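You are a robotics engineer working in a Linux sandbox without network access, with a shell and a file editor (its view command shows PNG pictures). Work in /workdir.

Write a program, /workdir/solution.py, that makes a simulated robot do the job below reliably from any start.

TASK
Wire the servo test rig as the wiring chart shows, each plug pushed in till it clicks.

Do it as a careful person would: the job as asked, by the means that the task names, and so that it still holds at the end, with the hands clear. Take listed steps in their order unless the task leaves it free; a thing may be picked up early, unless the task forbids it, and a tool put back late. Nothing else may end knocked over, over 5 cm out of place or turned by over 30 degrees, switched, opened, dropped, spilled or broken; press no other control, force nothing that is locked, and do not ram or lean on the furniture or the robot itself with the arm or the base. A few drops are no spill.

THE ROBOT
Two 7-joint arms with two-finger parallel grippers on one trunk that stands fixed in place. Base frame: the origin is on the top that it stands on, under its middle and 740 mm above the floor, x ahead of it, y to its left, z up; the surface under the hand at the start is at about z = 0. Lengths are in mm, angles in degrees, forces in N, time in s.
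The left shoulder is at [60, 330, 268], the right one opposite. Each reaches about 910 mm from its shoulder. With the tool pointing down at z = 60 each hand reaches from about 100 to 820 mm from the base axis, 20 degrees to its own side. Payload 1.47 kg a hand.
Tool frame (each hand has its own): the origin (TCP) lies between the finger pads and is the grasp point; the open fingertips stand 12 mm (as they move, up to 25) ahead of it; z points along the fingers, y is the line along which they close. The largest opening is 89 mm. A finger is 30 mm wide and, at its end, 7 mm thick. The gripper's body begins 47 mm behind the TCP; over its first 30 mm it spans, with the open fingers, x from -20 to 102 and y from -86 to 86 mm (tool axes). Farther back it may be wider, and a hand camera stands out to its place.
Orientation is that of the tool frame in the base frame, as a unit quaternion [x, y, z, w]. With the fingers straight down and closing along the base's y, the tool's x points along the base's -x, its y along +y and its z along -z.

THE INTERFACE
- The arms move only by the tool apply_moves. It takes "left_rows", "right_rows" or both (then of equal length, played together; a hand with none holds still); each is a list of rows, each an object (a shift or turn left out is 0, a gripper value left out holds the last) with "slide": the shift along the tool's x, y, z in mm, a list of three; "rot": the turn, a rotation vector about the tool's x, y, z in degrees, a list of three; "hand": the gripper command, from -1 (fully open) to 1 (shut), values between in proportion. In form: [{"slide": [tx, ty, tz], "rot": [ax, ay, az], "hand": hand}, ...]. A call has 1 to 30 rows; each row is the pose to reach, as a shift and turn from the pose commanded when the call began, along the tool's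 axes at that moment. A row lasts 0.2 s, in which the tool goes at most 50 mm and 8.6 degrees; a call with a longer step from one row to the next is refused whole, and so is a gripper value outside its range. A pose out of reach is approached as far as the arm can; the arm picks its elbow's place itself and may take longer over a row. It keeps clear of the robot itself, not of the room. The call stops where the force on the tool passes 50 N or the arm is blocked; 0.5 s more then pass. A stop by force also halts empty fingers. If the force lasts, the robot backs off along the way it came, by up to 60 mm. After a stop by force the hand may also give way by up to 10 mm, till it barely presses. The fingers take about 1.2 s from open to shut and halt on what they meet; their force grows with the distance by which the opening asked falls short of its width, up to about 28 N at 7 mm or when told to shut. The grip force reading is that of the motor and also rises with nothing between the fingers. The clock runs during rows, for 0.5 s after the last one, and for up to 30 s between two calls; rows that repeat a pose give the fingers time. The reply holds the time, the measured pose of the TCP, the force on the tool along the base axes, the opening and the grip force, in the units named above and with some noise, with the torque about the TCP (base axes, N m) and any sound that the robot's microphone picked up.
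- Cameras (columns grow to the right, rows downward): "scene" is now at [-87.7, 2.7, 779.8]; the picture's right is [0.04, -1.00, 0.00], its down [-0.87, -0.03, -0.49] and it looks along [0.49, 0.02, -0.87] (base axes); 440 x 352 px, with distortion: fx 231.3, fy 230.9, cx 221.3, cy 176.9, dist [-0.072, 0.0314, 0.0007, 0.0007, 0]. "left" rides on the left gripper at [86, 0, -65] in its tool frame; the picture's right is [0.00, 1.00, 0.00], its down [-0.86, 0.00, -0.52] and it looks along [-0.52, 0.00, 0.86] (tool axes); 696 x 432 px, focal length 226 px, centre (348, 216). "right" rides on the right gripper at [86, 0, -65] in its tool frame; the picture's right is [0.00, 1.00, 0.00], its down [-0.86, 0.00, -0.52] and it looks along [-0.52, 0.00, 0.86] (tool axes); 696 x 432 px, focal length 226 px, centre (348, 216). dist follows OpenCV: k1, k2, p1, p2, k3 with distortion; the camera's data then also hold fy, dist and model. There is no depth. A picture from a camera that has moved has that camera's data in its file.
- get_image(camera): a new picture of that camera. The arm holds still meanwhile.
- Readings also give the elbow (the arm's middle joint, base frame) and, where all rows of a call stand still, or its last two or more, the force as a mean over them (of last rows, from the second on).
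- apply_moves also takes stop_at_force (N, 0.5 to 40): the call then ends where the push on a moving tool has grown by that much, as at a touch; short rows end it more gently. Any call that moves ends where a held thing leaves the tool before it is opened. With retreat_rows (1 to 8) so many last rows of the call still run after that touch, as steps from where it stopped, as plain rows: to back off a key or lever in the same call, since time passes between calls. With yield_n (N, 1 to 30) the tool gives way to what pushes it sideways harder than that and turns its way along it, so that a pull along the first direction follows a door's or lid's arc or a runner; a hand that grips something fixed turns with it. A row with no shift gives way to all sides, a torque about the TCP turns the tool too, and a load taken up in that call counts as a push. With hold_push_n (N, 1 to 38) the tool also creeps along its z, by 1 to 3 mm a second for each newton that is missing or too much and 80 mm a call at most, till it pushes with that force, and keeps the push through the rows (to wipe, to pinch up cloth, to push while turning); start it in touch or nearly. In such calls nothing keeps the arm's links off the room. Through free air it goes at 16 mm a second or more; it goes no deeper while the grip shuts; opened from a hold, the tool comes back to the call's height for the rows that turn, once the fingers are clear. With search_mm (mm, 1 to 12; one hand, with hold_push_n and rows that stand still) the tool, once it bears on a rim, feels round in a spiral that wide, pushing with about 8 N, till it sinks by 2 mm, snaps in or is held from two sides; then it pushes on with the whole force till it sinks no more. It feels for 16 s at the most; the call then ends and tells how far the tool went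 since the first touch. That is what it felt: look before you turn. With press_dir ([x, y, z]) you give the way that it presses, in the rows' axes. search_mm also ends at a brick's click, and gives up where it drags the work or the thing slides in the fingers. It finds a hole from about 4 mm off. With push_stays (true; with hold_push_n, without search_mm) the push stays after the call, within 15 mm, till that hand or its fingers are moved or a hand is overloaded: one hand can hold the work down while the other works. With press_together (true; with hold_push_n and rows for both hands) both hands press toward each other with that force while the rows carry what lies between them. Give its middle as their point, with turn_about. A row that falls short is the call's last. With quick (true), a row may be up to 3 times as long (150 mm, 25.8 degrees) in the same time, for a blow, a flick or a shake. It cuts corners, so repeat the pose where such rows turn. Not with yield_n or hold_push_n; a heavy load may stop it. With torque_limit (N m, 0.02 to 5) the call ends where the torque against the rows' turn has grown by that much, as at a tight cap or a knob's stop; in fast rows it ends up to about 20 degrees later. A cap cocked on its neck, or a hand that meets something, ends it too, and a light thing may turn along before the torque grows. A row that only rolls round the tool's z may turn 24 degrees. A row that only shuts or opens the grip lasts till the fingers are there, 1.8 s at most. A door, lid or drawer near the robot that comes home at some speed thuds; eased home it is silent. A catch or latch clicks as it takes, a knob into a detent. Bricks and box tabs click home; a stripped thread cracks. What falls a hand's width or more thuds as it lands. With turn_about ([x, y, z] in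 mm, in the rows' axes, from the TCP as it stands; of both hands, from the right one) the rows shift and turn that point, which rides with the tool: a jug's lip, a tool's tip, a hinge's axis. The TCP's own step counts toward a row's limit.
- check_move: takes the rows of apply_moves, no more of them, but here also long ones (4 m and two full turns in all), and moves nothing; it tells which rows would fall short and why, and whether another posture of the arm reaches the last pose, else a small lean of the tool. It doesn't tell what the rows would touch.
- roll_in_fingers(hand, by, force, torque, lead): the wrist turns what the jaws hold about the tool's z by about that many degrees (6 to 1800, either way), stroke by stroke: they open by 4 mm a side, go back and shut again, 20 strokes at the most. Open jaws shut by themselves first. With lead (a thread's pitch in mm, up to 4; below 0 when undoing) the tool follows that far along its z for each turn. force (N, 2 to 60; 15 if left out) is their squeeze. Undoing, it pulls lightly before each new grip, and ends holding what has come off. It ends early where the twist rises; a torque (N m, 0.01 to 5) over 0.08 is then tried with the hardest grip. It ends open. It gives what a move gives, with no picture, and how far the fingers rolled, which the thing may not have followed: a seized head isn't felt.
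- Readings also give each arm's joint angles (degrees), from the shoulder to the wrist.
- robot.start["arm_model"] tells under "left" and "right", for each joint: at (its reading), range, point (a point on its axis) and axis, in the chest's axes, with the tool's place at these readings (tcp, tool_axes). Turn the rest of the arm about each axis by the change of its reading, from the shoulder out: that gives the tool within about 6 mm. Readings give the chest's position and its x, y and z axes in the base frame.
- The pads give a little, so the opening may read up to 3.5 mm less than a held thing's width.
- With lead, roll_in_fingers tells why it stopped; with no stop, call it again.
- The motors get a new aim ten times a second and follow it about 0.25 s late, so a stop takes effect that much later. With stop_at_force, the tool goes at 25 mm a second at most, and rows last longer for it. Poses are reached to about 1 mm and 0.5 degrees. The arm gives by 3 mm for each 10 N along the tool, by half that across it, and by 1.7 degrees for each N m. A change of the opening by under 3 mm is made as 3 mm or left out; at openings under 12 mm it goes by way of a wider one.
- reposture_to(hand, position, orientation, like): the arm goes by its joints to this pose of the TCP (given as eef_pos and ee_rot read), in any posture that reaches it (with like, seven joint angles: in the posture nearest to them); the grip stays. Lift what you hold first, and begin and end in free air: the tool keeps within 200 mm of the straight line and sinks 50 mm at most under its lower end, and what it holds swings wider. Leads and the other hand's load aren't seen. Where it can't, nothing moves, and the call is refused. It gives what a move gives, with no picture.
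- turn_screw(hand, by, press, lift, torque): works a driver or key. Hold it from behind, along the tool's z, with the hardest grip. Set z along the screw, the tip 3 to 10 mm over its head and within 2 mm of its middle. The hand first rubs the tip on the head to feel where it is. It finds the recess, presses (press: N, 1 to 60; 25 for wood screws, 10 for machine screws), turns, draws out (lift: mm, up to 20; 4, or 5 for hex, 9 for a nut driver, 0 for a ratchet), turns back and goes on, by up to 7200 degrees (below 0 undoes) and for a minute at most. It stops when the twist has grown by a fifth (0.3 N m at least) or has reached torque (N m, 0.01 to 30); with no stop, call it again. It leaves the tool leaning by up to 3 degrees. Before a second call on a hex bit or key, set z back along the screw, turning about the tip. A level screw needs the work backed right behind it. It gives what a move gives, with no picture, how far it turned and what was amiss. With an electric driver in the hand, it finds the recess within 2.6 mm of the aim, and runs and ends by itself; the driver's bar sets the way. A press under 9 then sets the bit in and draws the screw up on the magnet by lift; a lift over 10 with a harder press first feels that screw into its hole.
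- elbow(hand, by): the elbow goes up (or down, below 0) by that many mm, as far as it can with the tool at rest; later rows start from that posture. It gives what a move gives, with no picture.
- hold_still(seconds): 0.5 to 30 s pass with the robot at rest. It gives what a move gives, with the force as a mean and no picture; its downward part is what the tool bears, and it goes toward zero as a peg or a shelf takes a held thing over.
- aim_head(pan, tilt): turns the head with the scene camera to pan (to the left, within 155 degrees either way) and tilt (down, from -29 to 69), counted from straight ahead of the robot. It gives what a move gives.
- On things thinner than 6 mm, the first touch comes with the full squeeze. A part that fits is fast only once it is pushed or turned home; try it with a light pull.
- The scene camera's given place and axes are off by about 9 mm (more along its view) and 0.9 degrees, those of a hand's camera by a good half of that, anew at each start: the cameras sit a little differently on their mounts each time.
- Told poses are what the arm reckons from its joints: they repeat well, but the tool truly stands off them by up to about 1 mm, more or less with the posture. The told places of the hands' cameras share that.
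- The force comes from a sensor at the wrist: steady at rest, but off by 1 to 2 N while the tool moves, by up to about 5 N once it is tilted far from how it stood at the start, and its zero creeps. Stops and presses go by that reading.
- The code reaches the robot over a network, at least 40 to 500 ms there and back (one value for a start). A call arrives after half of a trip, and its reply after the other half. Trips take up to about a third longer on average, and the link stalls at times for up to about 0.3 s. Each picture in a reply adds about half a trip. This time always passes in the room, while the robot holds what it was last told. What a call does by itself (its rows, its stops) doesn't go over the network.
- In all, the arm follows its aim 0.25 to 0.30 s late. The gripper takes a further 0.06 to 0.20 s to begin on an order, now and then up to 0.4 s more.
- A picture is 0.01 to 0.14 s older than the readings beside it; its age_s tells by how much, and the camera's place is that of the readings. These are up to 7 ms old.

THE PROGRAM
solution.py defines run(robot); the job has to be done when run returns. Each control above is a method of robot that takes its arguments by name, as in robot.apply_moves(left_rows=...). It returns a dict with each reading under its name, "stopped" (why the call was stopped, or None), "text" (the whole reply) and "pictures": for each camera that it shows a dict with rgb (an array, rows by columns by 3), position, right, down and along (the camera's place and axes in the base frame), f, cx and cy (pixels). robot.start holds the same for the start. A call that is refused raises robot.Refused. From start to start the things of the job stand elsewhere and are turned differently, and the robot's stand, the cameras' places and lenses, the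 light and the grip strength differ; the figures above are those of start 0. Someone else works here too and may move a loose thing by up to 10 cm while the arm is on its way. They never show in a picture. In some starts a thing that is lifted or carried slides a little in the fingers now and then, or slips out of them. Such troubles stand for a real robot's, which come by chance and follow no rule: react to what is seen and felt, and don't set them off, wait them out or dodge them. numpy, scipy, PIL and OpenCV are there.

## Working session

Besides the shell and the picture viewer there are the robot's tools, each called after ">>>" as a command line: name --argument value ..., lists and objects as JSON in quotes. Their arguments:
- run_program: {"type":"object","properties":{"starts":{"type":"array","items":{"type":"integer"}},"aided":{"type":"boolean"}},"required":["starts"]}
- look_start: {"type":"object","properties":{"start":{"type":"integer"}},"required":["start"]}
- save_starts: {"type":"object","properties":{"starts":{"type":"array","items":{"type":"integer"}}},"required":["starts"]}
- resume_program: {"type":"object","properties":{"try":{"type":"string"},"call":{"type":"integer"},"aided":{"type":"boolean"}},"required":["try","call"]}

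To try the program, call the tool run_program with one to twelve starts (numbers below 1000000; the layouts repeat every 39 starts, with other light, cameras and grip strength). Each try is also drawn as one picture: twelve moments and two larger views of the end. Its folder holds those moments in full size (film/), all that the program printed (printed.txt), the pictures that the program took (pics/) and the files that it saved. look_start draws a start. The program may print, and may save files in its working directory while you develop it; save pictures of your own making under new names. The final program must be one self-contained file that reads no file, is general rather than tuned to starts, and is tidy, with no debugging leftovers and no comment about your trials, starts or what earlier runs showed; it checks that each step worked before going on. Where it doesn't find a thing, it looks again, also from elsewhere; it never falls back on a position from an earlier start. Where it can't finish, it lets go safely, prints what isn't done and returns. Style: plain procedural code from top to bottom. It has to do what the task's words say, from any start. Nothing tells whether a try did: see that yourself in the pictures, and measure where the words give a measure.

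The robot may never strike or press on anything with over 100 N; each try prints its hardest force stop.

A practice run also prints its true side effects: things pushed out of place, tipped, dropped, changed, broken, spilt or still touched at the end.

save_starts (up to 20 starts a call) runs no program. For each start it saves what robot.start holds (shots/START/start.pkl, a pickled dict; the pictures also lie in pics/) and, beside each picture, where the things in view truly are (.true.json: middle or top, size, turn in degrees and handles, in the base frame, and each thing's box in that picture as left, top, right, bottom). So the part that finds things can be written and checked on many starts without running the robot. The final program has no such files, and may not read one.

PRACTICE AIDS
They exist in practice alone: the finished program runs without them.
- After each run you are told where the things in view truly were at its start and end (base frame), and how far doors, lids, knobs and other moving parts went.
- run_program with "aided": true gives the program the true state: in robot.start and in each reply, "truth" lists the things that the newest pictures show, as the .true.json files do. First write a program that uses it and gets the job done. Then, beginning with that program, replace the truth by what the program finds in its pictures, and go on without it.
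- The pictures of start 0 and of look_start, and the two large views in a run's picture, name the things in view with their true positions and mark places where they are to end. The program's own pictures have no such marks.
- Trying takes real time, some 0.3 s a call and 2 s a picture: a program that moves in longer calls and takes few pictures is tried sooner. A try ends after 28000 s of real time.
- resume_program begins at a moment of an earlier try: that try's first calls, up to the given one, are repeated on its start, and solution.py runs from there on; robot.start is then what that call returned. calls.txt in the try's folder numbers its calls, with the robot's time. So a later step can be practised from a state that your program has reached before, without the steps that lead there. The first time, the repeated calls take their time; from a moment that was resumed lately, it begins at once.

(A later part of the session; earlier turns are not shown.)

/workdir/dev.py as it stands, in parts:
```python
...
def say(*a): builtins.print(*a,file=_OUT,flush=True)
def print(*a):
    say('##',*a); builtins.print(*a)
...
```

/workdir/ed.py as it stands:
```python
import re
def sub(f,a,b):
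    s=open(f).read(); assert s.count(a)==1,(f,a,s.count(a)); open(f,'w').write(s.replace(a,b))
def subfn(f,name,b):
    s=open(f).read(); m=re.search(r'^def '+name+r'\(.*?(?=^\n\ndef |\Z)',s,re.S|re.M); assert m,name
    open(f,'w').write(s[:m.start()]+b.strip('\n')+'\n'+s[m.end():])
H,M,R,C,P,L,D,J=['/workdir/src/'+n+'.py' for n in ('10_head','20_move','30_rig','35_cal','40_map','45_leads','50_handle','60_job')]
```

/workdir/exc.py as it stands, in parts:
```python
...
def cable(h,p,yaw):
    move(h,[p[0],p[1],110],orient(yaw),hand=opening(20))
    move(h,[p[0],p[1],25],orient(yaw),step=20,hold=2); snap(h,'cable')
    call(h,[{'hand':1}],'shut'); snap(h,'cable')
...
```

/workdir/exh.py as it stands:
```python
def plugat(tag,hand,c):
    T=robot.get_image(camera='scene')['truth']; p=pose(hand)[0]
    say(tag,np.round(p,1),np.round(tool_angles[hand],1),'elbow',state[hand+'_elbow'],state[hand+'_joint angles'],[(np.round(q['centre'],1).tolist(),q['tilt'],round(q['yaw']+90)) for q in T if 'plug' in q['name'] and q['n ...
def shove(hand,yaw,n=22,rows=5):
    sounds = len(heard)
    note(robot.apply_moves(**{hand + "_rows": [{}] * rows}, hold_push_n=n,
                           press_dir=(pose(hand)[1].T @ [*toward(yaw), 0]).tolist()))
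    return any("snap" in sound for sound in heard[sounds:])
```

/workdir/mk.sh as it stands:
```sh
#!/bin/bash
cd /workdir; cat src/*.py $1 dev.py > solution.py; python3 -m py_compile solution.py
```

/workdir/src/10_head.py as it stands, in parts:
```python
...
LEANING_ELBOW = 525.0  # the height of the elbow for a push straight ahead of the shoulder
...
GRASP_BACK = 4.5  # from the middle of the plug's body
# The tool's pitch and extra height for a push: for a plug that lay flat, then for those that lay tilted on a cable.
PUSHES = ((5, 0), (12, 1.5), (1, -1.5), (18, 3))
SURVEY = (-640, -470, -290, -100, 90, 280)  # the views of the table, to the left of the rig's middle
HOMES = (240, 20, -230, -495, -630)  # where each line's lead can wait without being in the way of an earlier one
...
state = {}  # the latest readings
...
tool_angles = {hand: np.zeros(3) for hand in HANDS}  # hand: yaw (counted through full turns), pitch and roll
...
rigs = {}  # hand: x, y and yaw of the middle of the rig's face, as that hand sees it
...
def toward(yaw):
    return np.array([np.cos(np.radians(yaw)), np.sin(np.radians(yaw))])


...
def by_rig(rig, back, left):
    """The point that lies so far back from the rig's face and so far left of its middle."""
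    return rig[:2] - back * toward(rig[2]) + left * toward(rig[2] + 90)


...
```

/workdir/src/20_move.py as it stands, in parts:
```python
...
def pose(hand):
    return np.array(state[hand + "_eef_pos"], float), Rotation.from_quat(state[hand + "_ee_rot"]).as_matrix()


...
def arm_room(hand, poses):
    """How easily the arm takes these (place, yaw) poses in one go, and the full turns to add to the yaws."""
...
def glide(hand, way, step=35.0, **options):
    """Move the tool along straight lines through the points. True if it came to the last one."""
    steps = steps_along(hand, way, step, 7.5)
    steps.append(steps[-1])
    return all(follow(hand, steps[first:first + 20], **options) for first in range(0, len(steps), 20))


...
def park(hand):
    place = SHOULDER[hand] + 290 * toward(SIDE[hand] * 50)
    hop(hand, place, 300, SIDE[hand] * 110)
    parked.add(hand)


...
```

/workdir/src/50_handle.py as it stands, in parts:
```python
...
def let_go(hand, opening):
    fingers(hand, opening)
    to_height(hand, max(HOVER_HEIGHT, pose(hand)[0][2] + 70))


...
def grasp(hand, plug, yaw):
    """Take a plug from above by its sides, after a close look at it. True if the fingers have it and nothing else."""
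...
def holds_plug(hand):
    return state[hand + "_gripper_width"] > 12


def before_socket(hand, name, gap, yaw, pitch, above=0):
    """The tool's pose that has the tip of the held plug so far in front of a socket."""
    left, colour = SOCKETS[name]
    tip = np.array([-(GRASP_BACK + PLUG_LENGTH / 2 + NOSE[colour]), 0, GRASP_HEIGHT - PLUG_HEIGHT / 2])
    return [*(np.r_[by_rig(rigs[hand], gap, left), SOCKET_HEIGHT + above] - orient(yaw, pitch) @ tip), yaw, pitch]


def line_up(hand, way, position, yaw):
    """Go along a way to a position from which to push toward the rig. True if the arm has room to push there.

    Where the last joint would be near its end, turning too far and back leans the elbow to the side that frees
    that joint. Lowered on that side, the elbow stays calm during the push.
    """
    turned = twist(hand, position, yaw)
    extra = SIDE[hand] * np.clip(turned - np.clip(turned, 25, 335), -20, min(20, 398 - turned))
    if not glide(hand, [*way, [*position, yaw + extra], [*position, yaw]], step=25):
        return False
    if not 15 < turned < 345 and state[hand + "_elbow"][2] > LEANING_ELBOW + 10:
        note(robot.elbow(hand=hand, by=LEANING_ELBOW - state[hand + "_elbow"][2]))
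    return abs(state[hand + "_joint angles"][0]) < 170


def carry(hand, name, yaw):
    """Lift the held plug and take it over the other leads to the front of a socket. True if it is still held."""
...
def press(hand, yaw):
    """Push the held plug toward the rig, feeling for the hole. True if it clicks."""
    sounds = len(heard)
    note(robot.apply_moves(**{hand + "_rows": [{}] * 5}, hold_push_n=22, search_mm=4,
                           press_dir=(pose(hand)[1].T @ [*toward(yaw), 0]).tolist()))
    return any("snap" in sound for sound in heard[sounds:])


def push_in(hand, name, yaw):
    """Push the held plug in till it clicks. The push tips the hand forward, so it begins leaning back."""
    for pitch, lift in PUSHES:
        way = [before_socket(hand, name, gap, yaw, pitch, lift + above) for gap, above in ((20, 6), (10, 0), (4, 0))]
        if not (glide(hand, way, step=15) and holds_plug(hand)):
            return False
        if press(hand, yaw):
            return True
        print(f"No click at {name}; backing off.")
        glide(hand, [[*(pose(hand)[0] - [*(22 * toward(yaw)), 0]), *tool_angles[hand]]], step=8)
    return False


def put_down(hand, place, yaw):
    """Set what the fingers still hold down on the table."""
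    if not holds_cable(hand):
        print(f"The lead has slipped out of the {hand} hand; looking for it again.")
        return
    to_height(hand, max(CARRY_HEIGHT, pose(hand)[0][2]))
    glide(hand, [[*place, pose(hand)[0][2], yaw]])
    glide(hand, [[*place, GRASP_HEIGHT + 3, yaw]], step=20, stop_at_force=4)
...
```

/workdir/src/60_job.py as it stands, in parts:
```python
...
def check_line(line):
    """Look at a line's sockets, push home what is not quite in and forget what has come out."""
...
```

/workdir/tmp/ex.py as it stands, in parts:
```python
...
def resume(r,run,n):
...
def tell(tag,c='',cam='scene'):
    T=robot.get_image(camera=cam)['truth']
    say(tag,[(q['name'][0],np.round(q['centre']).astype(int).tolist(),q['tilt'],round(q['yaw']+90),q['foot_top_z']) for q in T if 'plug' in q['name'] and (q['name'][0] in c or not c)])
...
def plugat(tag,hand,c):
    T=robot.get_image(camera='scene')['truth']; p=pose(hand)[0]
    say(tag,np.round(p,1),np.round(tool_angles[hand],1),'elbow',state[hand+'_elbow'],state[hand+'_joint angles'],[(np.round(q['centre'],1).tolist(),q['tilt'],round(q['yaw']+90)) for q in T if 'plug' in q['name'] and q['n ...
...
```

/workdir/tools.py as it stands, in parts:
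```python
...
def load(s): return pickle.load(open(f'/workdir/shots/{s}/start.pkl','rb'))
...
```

```bash
cd /workdir; cut -c1-420 runs/062_start3028/log.txt
```

```text
1 follow<glide<line_up<carry r 382.1 -213.1 86.5 yaw 0 F 0.0 0.3 -0.2 w 16.8 27.7 j 84 -68 -137 t 974.1  
2 follow<glide r 405.0 -213.4 56.4 yaw 0 pitch 5.2 F -0.2 0.2 -0.3 w 16.8 27.9 j 95 -79 -140 t 975.7  
3 plugat PIC 0 scene
before [ 405.  -213.4   56.4] [-0.2  5.2 -0.3] elbow [115.0, -366.1, 558.0] [94.8, -9.9, -79.2, 153.6, -26.9, 25.7, -140.4] [([413.0, -212.0, 34.0], 98, 0)]
4 press r 424.9 -212.6 55.5 yaw 0 pitch -4.8 F -0.4 0.6 -0.6 w 16.8 28.1 j 127 -111 -146 t 981.9  ["right hand out of reach, approached as far as the arm can: row 5 (row 5: the arm can't take that pose from this posture; short by 0.0 mm and 0.0 degre", '[12.8, 0.5, 0.5]', 'sank']
5 plugat PIC 1 scene
after False [ 424.9 -212.6   55.5] [-0.4 -4.8 -0.7] elbow [156.9, -378.0, 545.1] [126.9, -15.5, -110.9, 141.5, -21.8, 39.9, -146.1] [([424.0, -212.0, 34.0], 97, 0)]
6 shove r 425.7 -212.7 55.7 yaw 0 pitch -5.8 F -22.6 -4.4 14.5 w 16.8 28.0 j 128 -112 -146 t 983.6  
7 plugat PIC 2 scene
after False [ 425.7 -212.7   55.7] [-0.3 -5.8 -0.8] elbow [162.0, -382.1, 543.0] [127.8, -16.8, -111.6, 140.3, -22.5, 41.7, -145.7] [([424.0, -212.0, 34.0], 96, 0)]
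8 shove r 426.0 -212.7 55.7 yaw 0 pitch -5.8 F -21.2 -3.1 13.4 w 16.8 27.8 j 128 -112 -146 t 985.3  
9 plugat PIC 3 scene
after False [ 426.  -212.7   55.7] [-0.3 -5.8 -0.9] elbow [162.0, -382.1, 543.0] [128.0, -16.9, -111.8, 140.2, -22.6, 41.8, -145.5] [([424.0, -212.0, 34.0], 96, 0)]
10 fingers<let_go r 426.0 -212.7 55.7 yaw 0 pitch -6.1 F 0.0 0.5 -0.2 w 28.1 0.1 j 128 -112 -145 t 987.2  
11 follow<glide<to_height<let_go r 433.4 -213.6 125.7 yaw 0 pitch -4.5 F 0.1 0.3 -0.1 w 28.1 0.0 j 95 -77 -150 t 988.5  
12 plugat PIC 4 scene
free [ 433.4 -213.6  125.7] [-0.4 -4.5 -0.5] elbow [116.0, -384.1, 555.2] [95.1, -13.9, -77.1, 137.3, -16.0, 51.5, -150.1] [([424.0, -212.0, 35.0], 93, 1)]
13 follow<glide<to_height<hop r 433.6 -212.9 190.3 yaw 0 pitch -4.5 F 0.2 0.3 -0.2 w 28.1 0.0 j 86 -64 -146 t 989.8  
14 reposture<hop<park r 387.0 -425.6 245.6 yaw -63 F 0.0 0.3 0.0 w 28.1 0.1 j -15 -2 -132 t 992.5  
15 reposture<hop<park r 245.8 -552.1 300.2 yaw -110 F -0.1 1.0 0.1 w 28.1 0.0 j -47 -2 -118 t 994.0  
```

```bash
cd /workdir; grep -h -B1 -E '^[0-9]+ line_up<' runs/05[5-9]*/log.txt | grep -v '^--' | awk '{for(i=1;i<=NF;i++) if($i=="j") printf "%s %s %s %s | %s %s %s", $2,$3,$4,$5,$(i+1),$(i+2),$(i+3); if(NR%2==0) print ""; else printf "  ->  "}' | awk '{print $2,$3,$4,$6,$7,$8,"->",$15,$16,$17}' | sort -k4,4n | uniq | head -70; echo; python3 - <<'E'
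import pickle,collections
rows=pickle.load(open('/workdir/tmp/press.pkl','rb'))
g=collections.defaultdict(list)
for r in rows:
    if r['k']==0 and r['run']>='040' and r['name'] and abs(r['j0'][1])>35 and r['name'] not in('shoulder OUT','stop IN'): g[r['name'],r['hand'],int(round(r['y'],-1)),r['j0'][0]//15*15].append(r)
for k in sorted(g): print(k,len(g[k]),g[k][0]['j0'],g[k][0]['j1'],[ (r['d'][2]) for r in g[k]][:10],sum(not r['click'] for r in g[k]))
E
```

```text
l 385.4 246.5 36 -23 -160 -> 85 -74 -133
l 386.1 246.9 36 -22 -161 -> 85 -74 -134
l 386.4 245.6 38 -24 -159 -> 85 -74 -133
l 385.7 245.2 40 -26 -159 -> 84 -73 -134
l 385.7 245.3 41 -27 -159 -> 85 -73 -134
l 386.1 278.7 43 -36 -161 -> 75 -70 -140
l 386.9 277.2 43 -35 -160 -> 77 -72 -138
l 385.7 277.5 44 -36 -160 -> 76 -71 -140
l 385.9 278.0 44 -37 -160 -> 76 -71 -140
l 386.0 278.2 44 -38 -160 -> 76 -71 -140
l 386.2 278.2 44 -37 -160 -> 76 -71 -140
l 386.7 277.8 44 -36 -161 -> 78 -72 -139
l 386.9 276.4 44 -36 -161 -> 78 -72 -138
r 383.0 -286.0 44 -39 -160 -> 73 -69 -141
l 385.9 279.5 45 -38 -161 -> 76 -71 -140
l 386.8 278.0 45 -38 -161 -> 77 -72 -140
r 382.4 -283.6 45 -39 -160 -> 74 -70 -141
r 382.2 -285.3 46 -40 -160 -> 74 -70 -140
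r 382.6 -284.7 46 -40 -160 -> 74 -70 -141
r 382.8 -284.6 46 -41 -160 -> 75 -71 -140
r 382.9 -285.4 46 -40 -160 -> 74 -70 -140
r 383.1 -284.6 46 -40 -160 -> 74 -70 -140
l 385.3 293.7 50 -46 -158 -> 72 -70 -142
l 385.9 293.5 51 -47 -158 -> 73 -71 -142
l 386.6 245.7 52 -39 -155 -> 85 -74 -134
r 382.0 -335.7 56 -61 -156 -> 64 -70 -148
r 383.9 -335.2 56 -61 -156 -> 63 -68 -150
l 385.1 329.2 57 -60 -156 -> 66 -70 -148
r 382.7 -334.7 57 -61 -156 -> 63 -68 -150
r 384.0 -335.8 58 -62 -156 -> 64 -69 -150
l 385.4 294.0 69 -67 -146 -> 73 -71 -142
l 386.0 294.9 70 -68 -145 -> 74 -72 -141

('battery OUT', 'l', 280, 30) 1 [44, -37, -163] [46, -38, -173] [3.1] 0
('battery OUT', 'l', 280, 45) 2 [49, -42, -162] [51, -43, -174] [2.6, 2.9] 0
('battery OUT', 'l', 280, 75) 26 [85, -83, -139] [99, -94, -144] [3.8, 3.1, 2.9, 2.8, 3.1, 2.7, 3.3, 2.6, 3.7, 3.1] 0
('battery OUT', 'l', 290, 75) 1 [84, -82, -138] [85, -82, -140] [7.5] 1
('battery OUT', 'l', 330, 60) 3 [66, -71, -159] [96, -97, -173] [2.3, 2.9, 2.7] 0
('battery OUT', 'l', 330, 75) 5 [83, -86, -126] [90, -87, -127] [369.1, 2.3, 3.3, 398.2, 2.7] 0
('battery OUT', 'l', 380, 60) 6 [69, -84, -155] [82, -92, -157] [2.9, 4.1, 2.7, 3.1, 2.9, 3.2] 0
('controller BUS', 'r', -80, 75) 1 [79, -41, -148] [71, -36, -158] [3.1] 0
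('controller BUS', 'r', -80, 90) 3 [100, -60, -159] [87, -52, -166] [3.5, 4.7, 3.2] 0
('controller BUS', 'r', -80, 135) 2 [144, -108, -106] [146, -110, -113] [3.0, 3.0] 0
('controller BUS', 'r', -80, 150) 1 [155, -120, -117] [154, -120, -121] [2.8] 0
('controller BUS', 'r', -30, 75) 7 [82, -39, -147] [74, -35, -154] [4.1, 2.7, 3.2, 3.2, 3.1, 3.0, 4.2] 0
('controller BUS', 'r', -30, 90) 15 [99, -55, -158] [88, -50, -162] [3.3, 2.8, 3.3, 3.2, 4.7, 3.2, 4.7, 2.7, 2.2, 3.1] 1
('controller BUS', 'r', -30, 150) 2 [150, -105, -94] [152, -106, -102] [3.0, 3.2] 0
('controller CAMERA', 'r', -30, 75) 1 [87, -44, -150] [78, -40, -157] [2.7] 0
('controller CAMERA', 'r', -30, 135) 1 [146, -94, -88] [149, -95, -96] [374.9] 0
('controller CAMERA', 'r', -30, 150) 2 [162, -120, -106] [160, -117, -108] [1.7, 2.8] 1
('controller CAMERA', 'r', 20, 90) 3 [95, -49, -153] [84, -43, -157] [3.2, 3.1, 3.8] 0
('controller CAMERA', 'r', 120, 165) 1 [175, -88, -83] [176, -89, -86] [293.0] 1
('controller POWER', 'l', 20, 150) 1 [153, -107, -96] [155, -108, -102] [2.6] 0
('controller POWER', 'l', 70, -45) 1 [-31, 66, -111] [-29, 65, -117] [3.2] 0
('controller POWER', 'l', 70, 135) 6 [140, -102, -99] [142, -103, -106] [2.6, 3.0, 2.8, 2.9, 2.6, 2.6] 0
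('controller POWER', 'l', 120, 135) 7 [135, -107, -120] [138, -109, -124] [2.6, 2.7, 3.1, 2.7, 3.1, 3.4, 2.8] 0
('controller POWER', 'l', 170, 105) 4 [117, -96, -130] [128, -106, -132] [3.4, 3.0, 2.4, 2.8] 0
('elbow IN', 'r', -340, 60) 3 [66, -72, -158] [88, -92, -168] [3.7, 3.3, 3.6] 0
('elbow IN', 'r', -330, 60) 4 [64, -71, -158] [98, -100, -170] [1.9, 3.0, 3.0, 3.1] 0
('elbow IN', 'r', -290, 75) 10 [81, -81, -140] [99, -95, -147] [4.1, 3.4, 2.9, 2.9, 4.2, 3.0, 3.3, 3.3, 3.1, 3.0] 0
('elbow IN', 'r', -280, 45) 2 [48, -42, -162] [50, -43, -175] [3.8, 3.4] 0
('elbow IN', 'r', -280, 75) 15 [82, -82, -138] [97, -94, -144] [2.3, 3.1, 3.0, 3.1, 3.0, 3.2, 4.3, 2.8, 3.1, 2.6] 0
('stop OUT', 'l', 100, 135) 1 [141, -109, -112] [143, -110, -118] [3.6] 0
('stop OUT', 'l', 250, 90) 5 [94, -86, -131] [105, -95, -137] [3.1, 2.8, 2.8, 3.0, 2.5] 0
```

```bash
cd /workdir; python3 - <<'E'
exec(open('ed.py').read())
sub(D,'''    if not 15 < turned < 345 and state[hand + "_elbow"][2] > LEANING_ELBOW + 10:
''','''    margin = 35 if abs(state[hand + "_joint angles"][2]) > 50 else 15
    if not margin < turned < 360 - margin and state[hand + "_elbow"][2] > LEANING_ELBOW + 10:
''')
E
cat > ex15.py <<'E'
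def run(r):
    resume(r,'059_start3028',0)
    hand='right'; name='shoulder OUT'
    yaw=rigs[hand][2]+arm_room(hand,[(by_rig(rigs[hand],50,-212),0)])[1]
    carry(hand,name,yaw)
    pitch,lift=5,0
    glide(hand,[before_socket(hand, name, gap, yaw, pitch, lift + above) for gap, above in ((20, 6), (10, 0), (4, 0))],step=15)
    plugat('before',hand,'b')
    ok=press(hand,yaw); plugat('after %s'%ok,hand,'b')
    let_go(hand,28); plugat('free',hand,'b'); park(hand)
E
cat exr.py exh.py ex15.py > tmp/ex.py; ./mk.sh tmp/ex.py
```

```text
(no output)
```

>>> resume_program --try "059_start3028" --call 560 --aided true

```text
start 3028: the program ran to its end; ended at 990 s after 12 calls; force stops 0; side effects: none; picture: runs/063_start3028/film.png
truly, at the start (base frame, mm): power lead middle [241.0, 31.0, 3.0]; power plug middle [348.0, 30.0, 7.0], turned -113.0 degrees; power plug middle [317.0, -44.0, 7.0], turned -113.0 degrees; bus lead middle [256.0, 139.0, 3.0]; bus plug middle [357.0, 179.0, 7.0], turned -90.0 degrees; bus plug middle [357.0, 99.0, 7.0], turned -90.0 degrees; camera lead middle [244.0, -198.0, 4.0]; camera plug middle [346.0, -229.0, 7.0], turned -126.0 degrees; camera plug middle [297.0, -291.0, 7.0], turned -131.0 degrees; power lead middle [288.0, 240.0, 3.0]; power plug middle [356.0, 322.0, 7.0], turned -62.0 degrees; power plug middle [394.0, 252.0, 7.0], turned -62.0 degrees; bus lead middle [232.0, -137.0, 4.0]; bus plug middle [329.0, -91.0, 7.0], turned -85.0 degrees; bus plug middle [336.0, -169.0, 7.0], turned -88.0 degrees; wiring chart middle [626.0, -5.0, 133.0], turned -92.0 degrees
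truly, at the end (base frame, mm): power lead middle [332.0, 110.0, 19.0]; power plug middle [429.0, 146.0, 36.0], turned -90.0 degrees; power plug middle [429.0, 73.0, 36.0], turned -90.0 degrees; bus lead middle [334.0, -97.0, 20.0]; bus plug middle [430.0, -27.0, 36.0], turned -90.0 degrees; bus plug middle [430.0, -168.0, 36.0], turned -90.0 degrees; camera lead middle [334.0, -40.0, 22.0]; camera plug middle [428.0, -101.0, 36.0], turned 90.0 degrees; camera plug middle [428.0, 23.0, 36.0], turned 90.0 degrees; power lead middle [332.0, 236.0, 19.0]; power plug middle [429.0, 278.0, 36.0], turned -90.0 degrees; power plug middle [429.0, 194.0, 36.0], turned -90.0 degrees; bus lead middle [305.0, -280.0, 12.0]; bus plug middle [430.0, -212.0, 36.0], turned -90.0 degrees; bus plug middle [316.0, -431.0, 7.0], turned -159.0 degrees; spare wheel middle [360.0, -770.0, 13.0], turned 40.0 degrees
```

```bash
cd /workdir; cut -c1-420 runs/063_start3028/log.txt
```

```text
1 follow<glide<line_up<carry r 381.6 -213.3 86.1 yaw 0 F -0.4 0.2 0.0 w 16.8 27.7 j 84 -67 -137 t 974.3  
2 line_up<carry r 381.7 -213.7 86.2 yaw 0 F -0.2 0.4 -0.1 w 16.8 27.9 j 92 -75 -129 t 975.4  
3 follow<glide r 404.9 -213.1 56.2 yaw 0 pitch 5.0 F -0.1 0.5 -0.2 w 16.8 27.8 j 102 -88 -127 t 977.0  
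4 plugat PIC 0 scene
before [ 404.9 -213.1   56.2] [-0.   5.   0.2] elbow [134.0, -427.0, 540.1] [101.7, -22.3, -88.2, 151.6, -46.8, 32.7, -126.6] [([413.0, -212.0, 34.0], 95, 0)]
5 press r 425.5 -213.1 59.5 yaw 0 pitch -1.9 F -2.0 0.4 0.4 w 16.8 27.9 j 114 -98 -132 t 981.9  ['[13.1, -0.2, 3.4]', 'heard: snap', 'sank']
6 plugat PIC 1 scene
after True [ 425.5 -213.1   59.5] [-0.2 -1.9 -0.5] elbow [165.0, -437.0, 525.0] [114.1, -27.1, -98.5, 142.2, -40.8, 43.5, -132.2] [([430.0, -212.0, 36.0], 89, 0)]
7 fingers<let_go r 425.5 -213.1 59.5 yaw 0 pitch -1.9 F -0.4 0.3 0.0 w 28.1 0.0 j 114 -98 -132 t 983.2  
8 follow<glide<to_height<let_go r 425.5 -213.0 129.0 yaw 0 pitch -1.9 F 0.0 0.6 -0.3 w 28.1 0.0 j 97 -77 -135 t 984.4  
9 plugat PIC 2 scene
free [ 425.5 -213.   129. ] [-0.2 -1.9 -0.5] elbow [126.9, -456.0, 529.1] [97.0, -29.4, -76.8, 139.4, -35.0, 55.6, -135.0] [([430.0, -212.0, 36.0], 89, 0)]
10 follow<glide<to_height<hop r 425.7 -213.7 190.2 yaw 0 pitch -1.9 F -0.3 0.3 -0.2 w 28.1 0.0 j 91 -66 -136 t 985.7  
11 reposture<hop<park r 383.7 -424.0 244.6 yaw -68 F -0.2 0.4 -0.1 w 28.1 0.1 j -15 -2 -127 t 988.5  
12 reposture<hop<park r 246.0 -552.7 299.7 yaw -109 F 0.1 0.5 -0.4 w 28.1 0.0 j -47 -2 -119 t 990.0  
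```

```bash
cd /workdir; python3 - <<'E'
exec(open('ed.py').read())
subfn(D,'push_in','''def push_in(hand, name, yaw):
    """Push the held plug in till it clicks. The push tips the hand forward, so it begins leaning back.

    A plug that lay tilted on a cable jams. The height at which its tip finds the hole tells which way it is tilted.
    """
    pitch, tip_rise = 5, 0
    for _ in range(4):
        way = [before_socket(hand, name, gap, yaw, pitch, above - tip_rise) for gap, above in ((20, 6), (10, 0), (4, 0))]
        if not (glide(hand, way, step=15) and holds_plug(hand)):
            return False
        if press(hand, yaw):
            return True
        print(f"No click at {name}; backing off.")
        ahead = pose(hand)[0] - before_socket(hand, name, 0, yaw, tool_angles[hand][1])[:3]
        say('ahead', np.round(ahead, 1))
        tip_rise = np.clip(-ahead[2] if ahead[0] > 5.5 else tip_rise + 5, -4, 12)
        pitch = np.clip(pitch + 7 if tip_rise < -1.3 else min(pitch - 4, 5 - 1.4 * tip_rise), -12, 19)
        glide(hand, [[*(pose(hand)[0] - [*(22 * toward(yaw)), 0]), *tool_angles[hand]]], step=8)
    return False
''')
sub(H,'''# The tool's pitch and extra height for a push: for a plug that lay flat, then for those that lay tilted on a cable.
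PUSHES = ((5, 0), (12, 1.5), (1, -1.5), (18, 3))
''','')
E
cat > ex16.py <<'E'
_press=press
def press(hand,yaw):
    plugat('before',hand,'b'); ok=_press(hand,yaw); plugat('after %s'%ok,hand,'b'); return ok
def run(r):
    resume(r,'059_start3028',0)
    hand='right'; name='shoulder OUT'
    yaw=rigs[hand][2]+arm_room(hand,[(by_rig(rigs[hand],50,-212),0)])[1]
    plugat('held',hand,'b')
    carry(hand,name,yaw)
    say(push_in(hand,name,yaw))
    let_go(hand,28); plugat('free',hand,'b'); park(hand)
E
cat exr.py exh.py ex16.py > tmp/ex.py; ./mk.sh tmp/ex.py
python3 - <<'E'
import pickle,numpy as np
rows=pickle.load(open('/workdir/tmp/press.pkl','rb'))
for r in rows:
    if not r['click'] and r['run']>='040' and abs(r['d'][0])<30 and r['run'][9:] not in ('3020',): print(r['run'][9:],r['n'],r['p0'],r['p1'],r['d'],round(r['dx'],1),round(r['dz'],1),end=' | ')
E
```

```text
1117 326 5.3 -1.8 [3.0, 1.6, 3.1] 8.3 2.1 | 1119 326 5.2 2.2 [3.5, -0.1, 1.7] 9.2 1.9 | 1146 258 5.3 2.6 [5.6, 0.3, 3.6] 11.7 3.5 | 1146 264 1.0 -6.3 [5.5, 1.9, 4.4] 12.4 4.8 | 1122 280 5.3 3.2 [-0.3, 8.9, 7.5] 6.9 8.1 | 1127 417 4.9 -4.7 [10.6, -0.3, 4.7] 16.2 2.3 | 1159 216 4.8 1.0 [7.9, 0.3, 2.2] 13.6 2.3 | 2177 289 5.3 1.0 [3.5, -0.9, -5.1] 12.4 -7.0 | 2177 295 0.8 -7.4 [7.2, 0.8, -3.1] 16.4 -4.6 | 2177 301 9.8 2.5 [9.1, 0.6, -10.3] 18.7 -12.9 | 2184 510 5.2 2.5 [6.5, -0.7, 3.3] 13.5 3.5 | 2184 516 0.0 -2.1 [5.6, -0.4, 2.7] 13.7 2.6 | 2216 210 5.0 2.1 [5.8, 0.3, 2.5] 11.1 1.3 | 2217 256 5.0 4.2 [3.1, -0.1, 0.6] 9.6 0.7 | 3018 245 5.0 0.0 [5.7, -0.8, 4.3] 11.6 3.8 | 3018 248 1.4 -5.9 [4.0, -0.8, 4.5] 11.0 5.1 | 3028 439 5.2 0.0 [5.3, 0.7, 3.6] 23.1 4.6 | 3028 442 12.0 8.6 [5.1, 0.0, 4.0] 21.9 3.6 | 3028 445 0.9 0.0 [3.6, -0.4, 2.6] 21.8 2.5 | 3028 448 17.9 8.9 [6.3, -0.1, 4.7] 23.4 5.2 | 3028 563 5.0 -3.8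 [13.9, 0.5, 0.8] 21.9 0.0 | 3028 566 11.9 3.1 [13.2, 0.4, -9.2] 23.6 -11.3 | 3028 569 1.3 0.0 [0.0, 0.3, 1.0] 18.2 -0.3 | 3028 572 18.2 17.5 [0.1, -2.2, 9.1] 20.7 9.1 | 3028 621 5.2 -1.0 [5.3, -0.3, -3.3] 13.5 -4.7 | 3028 624 12.1 10.0 [4.9, 0.7, -6.0] 13.7 -6.9 | 3028 627 1.1 -3.2 [5.2, 0.7, -2.7] 13.2 -4.7 | 3028 630 18.3 16.4 [5.1, 0.6, -7.7] 15.5 -9.0 | 3028 726 5.0 2.7 [3.8, 1.4, -7.3] 12.7 -8.4 | 3028 729 12.1 9.3 [5.3, 1.8, -6.7] 15.3 -7.8 | 3028 732 0.8 -8.9 [9.1, 0.6, -2.7] 17.2 -3.7 | 3028 735 17.9 14.5 [5.4, 1.3, -7.3] 16.6 -7.9 | 3028 784 5.3 0.0 [4.8, 0.9, -5.1] 13.2 -6.1 | 3028 787 12.2 7.7 [4.6, 0.5, -7.1] 13.5 -8.0 | 3028 790 1.1 0.0 [3.2, 1.7, -6.5] 11.4 -7.3 | 3028 793 17.9 16.1 [4.9, 0.1, -7.8] 15.2 -8.5 | 3028 842 4.7 -5.2 [9.1, 0.7, -1.7] 16.7 -2.8 | 3028 845 11.8 8.0 [4.1, 0.4, -3.3] 12.4 -5.4 | 3028 848 1.1 -8.9 [10.9, 0.5, 0.7] 18.4 -1.1 | 3028 851 18.1 16.7 [5.0, 0.1, -6.6] 13.0 -7.9 | 3028 947 5.0 -1.4 [5.3, 1.2, -4.5] 14.0 -5.8 | 3028 950 12.1 11.9 [0.1, -1.1, 0.1] 9.6 -0.5 | 3028 953 0.9 -8.8 [9.3, 1.2, -1.8] 18.0 -3.0 | 3028 956 17.9 15.1 [5.1, 1.6, -7.2] 15.6 -8.2 | 3028 1005 4.6 -1.9 [5.7, 0.4, -2.7] 15.3 -4.6 | 3028 1008 11.9 7.6 [5.3, 0.1, -5.5] 15.1 -6.6 | 3028 1011 1.0 -4.1 [5.6, 1.2, -3.2] 15.0 -5.3 | 3028 1014 17.8 15.2 [4.9, 0.7, -7.0] 15.8 -8.4 | 3028 1063 5.3 0.0 [4.7, 1.1, -6.3] 13.3 -7.6 | 3028 1066 12.1 8.8 [5.0, 1.4, -7.3] 14.2 -8.0 | 3028 1069 1.1 -8.7 [9.0, 1.3, -3.8] 17.3 -5.4 | 3028 1072 18.1 17.5 [0.1, -0.4, 0.9] 11.0 -0.5 | 3031 435 5.0 -4.5 [12.9, 0.2, 0.5] 20.2 0.4 | 3031 438 11.9 3.1 [15.0, 0.7, -12.9] 23.1 -14.6 | 3031 441 1.1 0.8 [0.1, -0.8, 0.2] 17.1 -1.0 | 3031 444 17.9 18.1 [-0.2, -9.4, 3.1] 19.5 2.1 | 3031 493 5.0 4.5 [0.2, 1.4, 2.7] 8.6 1.6 | 3031 496 12.2 11.6 [0.1, 0.7, -0.2] 10.9 -1.5 | 3031 499 1.3 -3.2 [5.0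, 0.6, -6.7] 12.5 -8.1 | 3031 502 17.8 16.1 [4.6, 0.9, -8.2] 15.5 -9.3 | 3031 551 4.8 4.2 [0.3, 3.8, 2.1] 9.2 0.7 | 3031 554 11.7 11.4 [0.1, 0.0, 0.7] 9.4 -0.7 | 3031 557 1.0 0.0 [0.4, 4.1, 1.8] 7.5 1.4 | 3031 560 17.9 17.7 [0.1, 0.4, 0.5] 10.9 -0.6 | 3031 656 5.2 1.5 [4.2, 1.4, -6.4] 12.2 -8.0 | 3031 659 11.7 9.5 [5.2, 0.2, -7.7] 14.1 -8.3 | 3031 662 0.9 -2.1 [4.6, -0.2, -6.4] 11.9 -7.9 | 3031 665 17.7 17.4 [0.0, 0.6, 1.0] 9.4 -0.1 | 3031 714 4.9 0.0 [4.3, 0.5, -7.4] 13.1 -8.0 | 3031 717 12.0 8.9 [5.2, 1.3, -7.2] 14.9 -9.0 | 3031 720 1.0 -8.9 [9.0, 0.2, -2.8] 17.6 -4.0 | 3031 723 18.1 14.7 [5.0, 0.3, -7.8] 15.0 -8.7 | 3031 772 4.7 -1.6 [5.1, 0.1, -5.7] 13.4 -6.8 | 3031 775 12.2 10.1 [5.2, 0.8, -8.0] 14.1 -9.4 | 3031 778 1.0 -8.6 [8.7, -0.3, -5.3] 15.8 -6.0 | 3031 781 17.9 17.7 [0.1, -0.5, 0.4] 10.0 -0.6 | 3031 877 5.0 0.0 [4.6, 1.0, -6.2] 13.2 -7.0 | 3031 880 12.1 11.2 [0.3, 3.4, 1.3] 9.5 0.2 | 3031 883 1.1 -8.7 [9.0, 1.0, -2.6] 17.0 -3.7 | 3031 886 17.9 17.4 [0.1, 0.9, 1.1] 10.5 0.2 | 3031 935 5.0 4.5 [0.2, -0.5, 0.8] 8.9 -0.1 | 3031 938 12.3 9.9 [5.0, 0.2, -7.9] 15.5 -9.8 | 3031 941 1.3 0.0 [0.4, 0.8, 1.4] 8.2 0.6 | 3031 944 17.9 17.6 [0.1, -0.2, 0.7] 10.6 -0.4 | 3031 993 4.8 4.1 [0.2, 4.3, 5.5] 8.0 5.2 | 3031 996 12.1 10.6 [4.8, 0.0, -7.9] 14.6 -9.3 | 3031 999 1.1 0.0 [0.2, -8.9, -2.7] 8.2 -4.0 | 3031 1002 18.1 17.8 [0.1, -0.7, 0.3] 10.6 -0.4 | 
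```

>>> resume_program --try "059_start3028" --call 618 --aided true

```text
start 3028: the program ran to its end; ended at 1117 s after 9 calls; force stops 1, the hardest at 50 N; side effects: none; picture: runs/064_start3028/film.png
truly, at the start (base frame, mm): power lead middle [241.0, 31.0, 3.0]; power plug middle [348.0, 30.0, 7.0], turned -113.0 degrees; power plug middle [317.0, -44.0, 7.0], turned -113.0 degrees; bus lead middle [256.0, 139.0, 3.0]; bus plug middle [357.0, 179.0, 7.0], turned -90.0 degrees; bus plug middle [357.0, 99.0, 7.0], turned -90.0 degrees; camera lead middle [244.0, -198.0, 4.0]; camera plug middle [346.0, -229.0, 7.0], turned -126.0 degrees; camera plug middle [297.0, -291.0, 7.0], turned -131.0 degrees; power lead middle [288.0, 240.0, 3.0]; power plug middle [356.0, 322.0, 7.0], turned -62.0 degrees; power plug middle [394.0, 252.0, 7.0], turned -62.0 degrees; bus lead middle [232.0, -137.0, 4.0]; bus plug middle [329.0, -91.0, 7.0], turned -85.0 degrees; bus plug middle [336.0, -169.0, 7.0], turned -88.0 degrees; wiring chart middle [626.0, -5.0, 133.0], turned -92.0 degrees
truly, at the end (base frame, mm): power lead middle [332.0, 110.0, 19.0]; power plug middle [429.0, 146.0, 36.0], turned -90.0 degrees; power plug middle [429.0, 73.0, 36.0], turned -90.0 degrees; bus lead middle [334.0, -97.0, 20.0]; bus plug middle [430.0, -27.0, 36.0], turned -90.0 degrees; bus plug middle [430.0, -168.0, 36.0], turned -90.0 degrees; camera lead middle [334.0, -40.0, 22.0]; camera plug middle [428.0, -101.0, 36.0], turned 90.0 degrees; camera plug middle [428.0, 23.0, 36.0], turned 90.0 degrees; power lead middle [332.0, 236.0, 19.0]; power plug middle [429.0, 278.0, 36.0], turned -90.0 degrees; power plug middle [429.0, 194.0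, 36.0], turned -90.0 degrees; bus lead middle [239.0, -294.0, 4.0]; bus plug middle [330.0, -197.0, 10.0], turned -75.0 degrees; bus plug middle [316.0, -420.0, 7.0], turned -139.0 degrees; spare wheel middle [360.0, -770.0, 13.0], turned 40.0 degrees
```

```bash
cd /workdir; cut -c1-300 runs/064_start3028/log.txt | grep -v PIC
```

```text
held [ 329.9 -210.1   38.6] [12.7 -0.1  0. ] elbow [75.8, -348.0, 564.9] [48.6, -9.5, -27.1, 164.1, -10.2, 24.9, -161.6] [([332.0, -196.0, 7.0], 91, 14)]
2 follow<glide<line_up<carry r 382.5 -213.3 85.3 yaw 0 F 0.2 0.3 -0.1 w 0.0 22.7 j 46 -27 -155 t 1107.7  
3 follow<glide<push_in r 405.4 -212.6 55.7 yaw 0 pitch 5.0 F 0.2 0.2 -0.1 w 0.0 23.4 j 46 -27 -154 t 1109.3  
False
4 fingers<let_go r 405.2 -212.6 55.9 yaw 0 pitch 5.0 F 0.3 0.4 -0.1 w 28.1 0.0 j 46 -27 -154 t 1110.7  
5 follow<glide<to_height<let_go r 405.4 -213.3 125.9 yaw 0 pitch 5.0 F 0.2 -0.1 -0.1 w 28.1 0.1 j 44 -25 -150 t 1111.9  
free [ 405.4 -213.3  125.9] [-0.3  5.  -0.3] elbow [52.0, -368.3, 562.9] [43.8, -15.4, -24.9, 151.1, -13.5, 39.0, -150.1] []
7 follow<glide<to_height<hop r 404.7 -213.4 190.4 yaw 0 pitch 5.0 F 0.4 0.4 -0.3 w 28.1 0.0 j 43 -22 -150 t 1113.2  
8 reposture<hop<park r 374.4 -417.9 245.1 yaw -61 F 0.2 0.1 -0.1 w 28.1 0.0 j -14 -2 -134 t 1115.1  
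9 reposture<hop<park r 246.6 -551.9 300.0 yaw -109 F 0.3 0.0 0.0 w 28.1 0.1 j -47 -2 -119 t 1117.4  
```

```bash
cd /workdir; cat > ex16.py <<'E'
_press=press
def press(hand,yaw):
    plugat('before',hand,'b'); ok=_press(hand,yaw); plugat('after %s'%ok,hand,'b'); return ok
def run(r):
    resume(r,'059_start3028',0)
    hand='right'; name='shoulder OUT'
    yaw=rigs[hand][2]+arm_room(hand,[(by_rig(rigs[hand],50,-212),0)])[1]
    let_go(hand,28); park(hand); tell('lies','b')
    say(grasp(hand,dict(place=np.array([330.,-197]),colour='yellow'),15))
    plugat('held',hand,'b')
    carry(hand,name,yaw)
    say(push_in(hand,name,yaw))
    let_go(hand,28); plugat('free',hand,'b'); park(hand)
E
cat exr.py exh.py ex16.py > tmp/ex.py; ./mk.sh tmp/ex.py
```

```text
(no output)
```

>>> resume_program --try "059_start3028" --call 618 --aided true

```text
start 3028: the program ran to its end; ended at 1196 s after 43 calls; force stops 0; side effects: none; picture: runs/065_start3028/film.png
truly, at the start (base frame, mm): power lead middle [241.0, 31.0, 3.0]; power plug middle [348.0, 30.0, 7.0], turned -113.0 degrees; power plug middle [317.0, -44.0, 7.0], turned -113.0 degrees; bus lead middle [256.0, 139.0, 3.0]; bus plug middle [357.0, 179.0, 7.0], turned -90.0 degrees; bus plug middle [357.0, 99.0, 7.0], turned -90.0 degrees; camera lead middle [244.0, -198.0, 4.0]; camera plug middle [346.0, -229.0, 7.0], turned -126.0 degrees; camera plug middle [297.0, -291.0, 7.0], turned -131.0 degrees; power lead middle [288.0, 240.0, 3.0]; power plug middle [356.0, 322.0, 7.0], turned -62.0 degrees; power plug middle [394.0, 252.0, 7.0], turned -62.0 degrees; bus lead middle [232.0, -137.0, 4.0]; bus plug middle [329.0, -91.0, 7.0], turned -85.0 degrees; bus plug middle [336.0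, -169.0, 7.0], turned -88.0 degrees; wiring chart middle [626.0, -5.0, 133.0], turned -92.0 degrees
truly, at the end (base frame, mm): power lead middle [332.0, 110.0, 19.0]; power plug middle [429.0, 146.0, 36.0], turned -90.0 degrees; power plug middle [429.0, 73.0, 36.0], turned -90.0 degrees; bus lead middle [334.0, -97.0, 20.0]; bus plug middle [430.0, -27.0, 36.0], turned -90.0 degrees; bus plug middle [430.0, -168.0, 36.0], turned -90.0 degrees; camera lead middle [334.0, -40.0, 22.0]; camera plug middle [428.0, -101.0, 36.0], turned 90.0 degrees; camera plug middle [428.0, 23.0, 36.0], turned 90.0 degrees; power lead middle [332.0, 236.0, 19.0]; power plug middle [429.0, 278.0, 36.0], turned -90.0 degrees; power plug middle [429.0, 194.0, 36.0], turned -90.0 degrees; bus lead middle [287.0, -276.0, 4.0]; bus plug middle [409.0, -215.0, 11.0], turned -90.0 degrees; bus plug middle [321.0, -415.0, 7.0], turned -151.0 degrees; spare wheel middle [360.0, -770.0, 13.0], turned 40.0 degrees
No click at shoulder OUT; backing off.
No click at shoulder OUT; backing off.
No click at shoulder OUT; backing off.
No click at shoulder OUT; backing off.
```

```bash
cd /workdir; cut -c1-300 runs/065_start3028/log.txt | grep -v PIC
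```

```text
1 fingers<let_go r 330.0 -210.1 38.7 yaw 13 F 0.3 0.2 0.2 w 28.1 0.1 j 49 -27 -162 t 1106.8  
2 follow<glide<to_height<let_go r 329.2 -210.9 110.2 yaw 13 F 0.1 -0.1 -0.1 w 28.1 0.0 j 46 -24 -159 t 1108.2  
3 follow<glide<to_height<hop r 329.4 -209.9 190.0 yaw 13 F 0.1 0.2 -0.1 w 28.1 0.1 j 46 -20 -158 t 1109.6  
4 reposture<hop<park r 345.3 -395.5 245.2 yaw -55 F 0.7 0.7 -0.2 w 28.1 0.1 j -8 -5 -135 t 1111.4  
5 reposture<hop<park r 245.6 -552.7 300.1 yaw -110 F 0.4 0.6 0.0 w 28.1 0.0 j -47 -2 -118 t 1113.0  
lies [('b', [430, -27, 36], 90, 0, [29.0, 43.0]), ('b', [430, -168, 36], 89, 0, [29.0, 44.0]), ('b', [329, -195, 10], 104, 21, [-2.0, 23.0]), ('b', [316, -420, 7], 90, -47, [0.0, 14.0])]
7 reposture<hop<travel<grasp r 347.0 -390.0 244.7 yaw -55 F -0.1 0.2 -0.2 w 28.1 0.0 j -10 -2 -136 t 1114.6  
8 reposture<hop<travel<grasp r 325.4 -197.8 189.5 yaw 1 F 0.4 -0.1 0.0 w 28.1 0.0 j 46 -18 -144 t 1116.5  
9 follow<glide<hop<travel r 325.3 -198.2 110.6 yaw 15 F 0.1 0.2 -0.2 w 28.1 0.1 j 50 -25 -157 t 1118.3  
10 fingers<grasp r 325.2 -198.2 110.7 yaw 15 F 0.3 0.2 -0.3 w 28.1 0.1 j 50 -25 -157 t 1119.2  
13 follow<glide<lower<grasp r 326.2 -198.1 79.9 yaw 20 F 0.3 0.0 -0.1 w 28.1 0.1 j 52 -28 -163 t 1122.1  
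14 follow<glide<lower<grasp r 327.2 -196.9 29.9 yaw 20 F 0.0 0.3 -0.1 w 28.1 0.1 j 55 -31 -167 t 1124.9  
15 fingers<grasp r 327.2 -197.0 29.8 yaw 20 F 0.3 0.0 -0.2 w 16.8 28.0 j 55 -31 -167 t 1126.1  
True
held [ 327.2 -197.    29.8] [20.   0.3  0.2] elbow [87.0, -338.0, 564.2] [54.9, -6.9, -30.8, 164.0, -9.0, 22.0, -167.4] [([330.0, -195.0, 11.0], 104, 20)]
17 follow<glide<line_up<carry r 383.1 -213.2 84.8 yaw 0 F -0.4 -0.1 0.0 w 17.2 28.0 j 49 -30 -153 t 1128.6  
18 follow<glide<push_in r 404.5 -213.3 56.6 yaw 0 pitch 4.8 F 0.0 0.2 -0.3 w 17.2 28.6 j 49 -31 -155 t 1130.2  
before [ 404.5 -213.3   56.6] [ 0.1  4.8 -0. ] elbow [100.0, -324.9, 563.0] [49.1, -2.9, -30.7, 154.5, -7.6, 23.6, -154.9] [([409.0, -212.0, 38.0], 108, 0)]
20 press<press<push_in r 421.7 -213.1 51.8 yaw 0 pitch -4.8 F -0.5 -0.3 0.5 w 16.8 27.9 j 46 -29 -168 t 1141.4  ['[7.5, 0.1, -3.1]', 'sank']
after False [ 421.7 -213.1   51.8] [ 0.2 -4.8 -0.2] elbow [131.0, -291.9, 555.0] [46.5, 5.9, -28.6, 143.2, 6.9, 36.4, -168.1] [([423.0, -212.0, 32.0], 99, 0)]
## No click at shoulder OUT; backing off.
ahead [ 8.7  0.2 -9.8]
22 follow<glide<push_in r 399.3 -212.8 51.8 yaw 0 pitch -4.7 F 0.3 -0.1 -0.5 w 16.8 28.3 j 47 -28 -165 t 1142.9  
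23 follow<glide<push_in r 411.0 -214.0 53.6 yaw 0 pitch -8.7 F 0.1 0.2 -0.4 w 16.8 28.3 j 46 -28 -169 t 1144.3  
before [ 411.  -214.    53.6] [-0.2 -8.7  0.1] elbow [132.2, -291.9, 554.0] [45.7, 6.1, -28.2, 141.8, 8.4, 41.5, -169.1] [([410.0, -213.0, 34.0], 96, 0)]
25 press<press<push_in r 425.1 -213.0 54.0 yaw 0 pitch -10.8 F -1.2 -0.2 -0.4 w 16.8 28.4 j 43 -27 -171 t 1152.4  ['[4.2, 0.2, 0.9]', 'sank']
after False [ 425.1 -213.    54. ] [ -0.2 -10.8  -0.1] elbow [146.1, -280.9, 549.0] [43.4, 9.8, -26.8, 136.9, 10.4, 45.3, -171.4] [([424.0, -212.0, 35.0], 94, 0)]
## No click at shoulder OUT; backing off.
ahead [  9.3   0.3 -10.6]
27 follow<glide<push_in r 402.6 -213.1 54.4 yaw 0 pitch -10.9 F 0.3 0.4 -0.3 w 16.8 28.5 j 44 -27 -169 t 1153.9  
28 follow<glide<push_in r 412.5 -213.1 54.1 yaw 0 pitch -11.9 F -0.4 0.6 -0.6 w 16.8 28.1 j 43 -26 -171 t 1155.3  
before [ 412.5 -213.1   54.1] [ -0.2 -11.9  -0.1] elbow [140.9, -286.0, 551.0] [43.2, 8.3, -26.3, 138.5, 9.9, 45.9, -170.6] [([411.0, -212.0, 34.0], 97, 0)]
30 press<press<push_in r 424.6 -213.2 53.5 yaw 0 pitch -12.4 F -1.7 0.3 0.3 w 16.8 28.0 j 41 -25 -172 t 1166.4  ['[1.9, -0.2, 0.2]', 'sank']
after False [ 424.6 -213.2   53.5] [ -0.1 -12.4  -0. ] elbow [150.9, -280.0, 547.0] [40.9, 10.7, -24.7, 135.5, 10.7, 47.3, -171.9] [([423.0, -212.0, 34.0], 96, 0)]
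## No click at shoulder OUT; backing off.
ahead [  8.    0.1 -11.8]
32 follow<glide<push_in r 402.4 -212.9 53.7 yaw 0 pitch -12.5 F 0.2 0.6 -0.6 w 16.8 28.2 j 42 -24 -170 t 1167.9  
33 follow<glide<push_in r 412.2 -213.7 53.3 yaw 0 pitch -12.0 F 0.0 0.3 -0.6 w 16.8 28.1 j 41 -24 -170 t 1169.3  
before [ 412.2 -213.7   53.3] [ -0.1 -12.   -0.1] elbow [141.9, -287.1, 551.0] [41.1, 8.3, -24.2, 138.5, 9.5, 45.9, -170.5] [([410.0, -213.0, 33.0], 97, 0)]
35 press<press<push_in r 424.9 -212.9 53.3 yaw 0 pitch -11.2 F -7.5 0.2 -1.8 w 16.8 27.3 j 38 -22 -170 t 1187.2  ['[2.2, 0.4, 0.0]']
after False [ 424.9 -212.9   53.3] [ -0.8 -11.2  -0.4] elbow [149.1, -285.1, 549.1] [38.4, 9.8, -21.8, 136.5, 9.2, 45.6, -169.8] [([423.0, -212.0, 33.0], 97, -1)]
## No click at shoulder OUT; backing off.
ahead [  8.9   0.4 -11.5]
37 follow<glide<push_in r 406.7 -212.8 55.1 yaw -1 pitch -11.0 F 0.1 0.2 -0.5 w 17.2 28.1 j 39 -22 -167 t 1188.7  
False
38 fingers<let_go r 406.7 -212.8 55.1 yaw -1 pitch -11.0 F 0.0 0.3 -0.5 w 28.1 0.0 j 39 -22 -167 t 1189.9  
39 follow<glide<to_height<let_go r 406.8 -213.6 124.9 yaw -1 pitch -10.9 F -0.3 0.0 -0.7 w 28.1 0.1 j 39 -22 -163 t 1191.1  
free [ 406.8 -213.6  124.9] [ -1.1 -10.9  -0.8] elbow [96.0, -325.0, 563.0] [38.8, -3.4, -21.5, 137.2, 1.7, 56.7, -162.6] [([409.0, -215.0, 11.0], 104, 0)]
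41 follow<glide<to_height<hop r 406.8 -212.6 189.8 yaw -1 pitch -10.9 F 0.2 0.4 -0.1 w 28.1 0.2 j 38 -20 -160 t 1192.4  
42 reposture<hop<park r 375.5 -418.2 244.7 yaw -58 F 0.3 0.2 -0.3 w 28.1 0.1 j -10 -5 -135 t 1194.3  
43 reposture<hop<park r 246.1 -552.6 300.2 yaw -110 F 0.2 -0.1 0.1 w 28.1 0.0 j -47 -2 -118 t 1195.9  
```

```bash
cd /workdir; grep -n -A42 'def plug_gaps' src/*.py | cut -d- -f3- | cut -c1-150
```

```text
src/45_leads.py:237:def plug_gaps(names):
    """For neighbouring sockets: how far each one's plug stands out of its seat, or None where there is no plug."""
    left = np.mean([SOCKETS[name][0] for name in names])
    picture = view(left, back=10)
    table, rig, backs, gaps = map_table([picture]), rigs[hand_for(left)], np.arange(20, 50, 0.5), {}
    for name in names:
        points = [[*by_rig(rig, back, SOCKETS[name][0] + side), SOCKET_HEIGHT] for back in backs for side in (-6, 6)]
        body = read_map(table, table[SOCKETS[name][1]], on_map(picture["position"], points)).reshape(-1, 2).min(1)
        end = np.cumsum(body - 0.5).argmax()
        gaps[name] = backs[end] - PLUG_LENGTH - 1 if body[:12].mean() > 0.6 and end < len(backs) - 1 else None
    say('gaps', gaps)
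    return gaps
```

```bash
cd /workdir; cat > ex16.py <<'E'
_press=press
def press(hand,yaw):
    plugat('before',hand,'b'); ok=_press(hand,yaw); plugat('after %s'%ok,hand,'b'); return ok
def run(r):
    resume(r,'059_start3028',0)
    hand='right'; name='shoulder OUT'
    yaw=rigs[hand][2]+arm_room(hand,[(by_rig(rigs[hand],50,-212),0)])[1]
    let_go(hand,28)
    say(grasp(hand,dict(place=np.array([330.,-197]),colour='yellow'),15))
    plugat('held',hand,'b')
    carry(hand,name,yaw)
    pitch,lift=-4,-9
    glide(hand,[before_socket(hand, name, gap, yaw, pitch, lift + above) for gap, above in ((20, 6), (10, 0), (4, 0))],step=15)
    press(hand,yaw)
    let_go(hand,28); plugat('free',hand,'b'); tell('free','b')
    for k in range(2):
        if name not in seated: check_line(4)
    say(seated)
    park(hand)
E
cat exr.py exh.py ex16.py > tmp/ex.py; ./mk.sh tmp/ex.py
```

```text
(no output)
```

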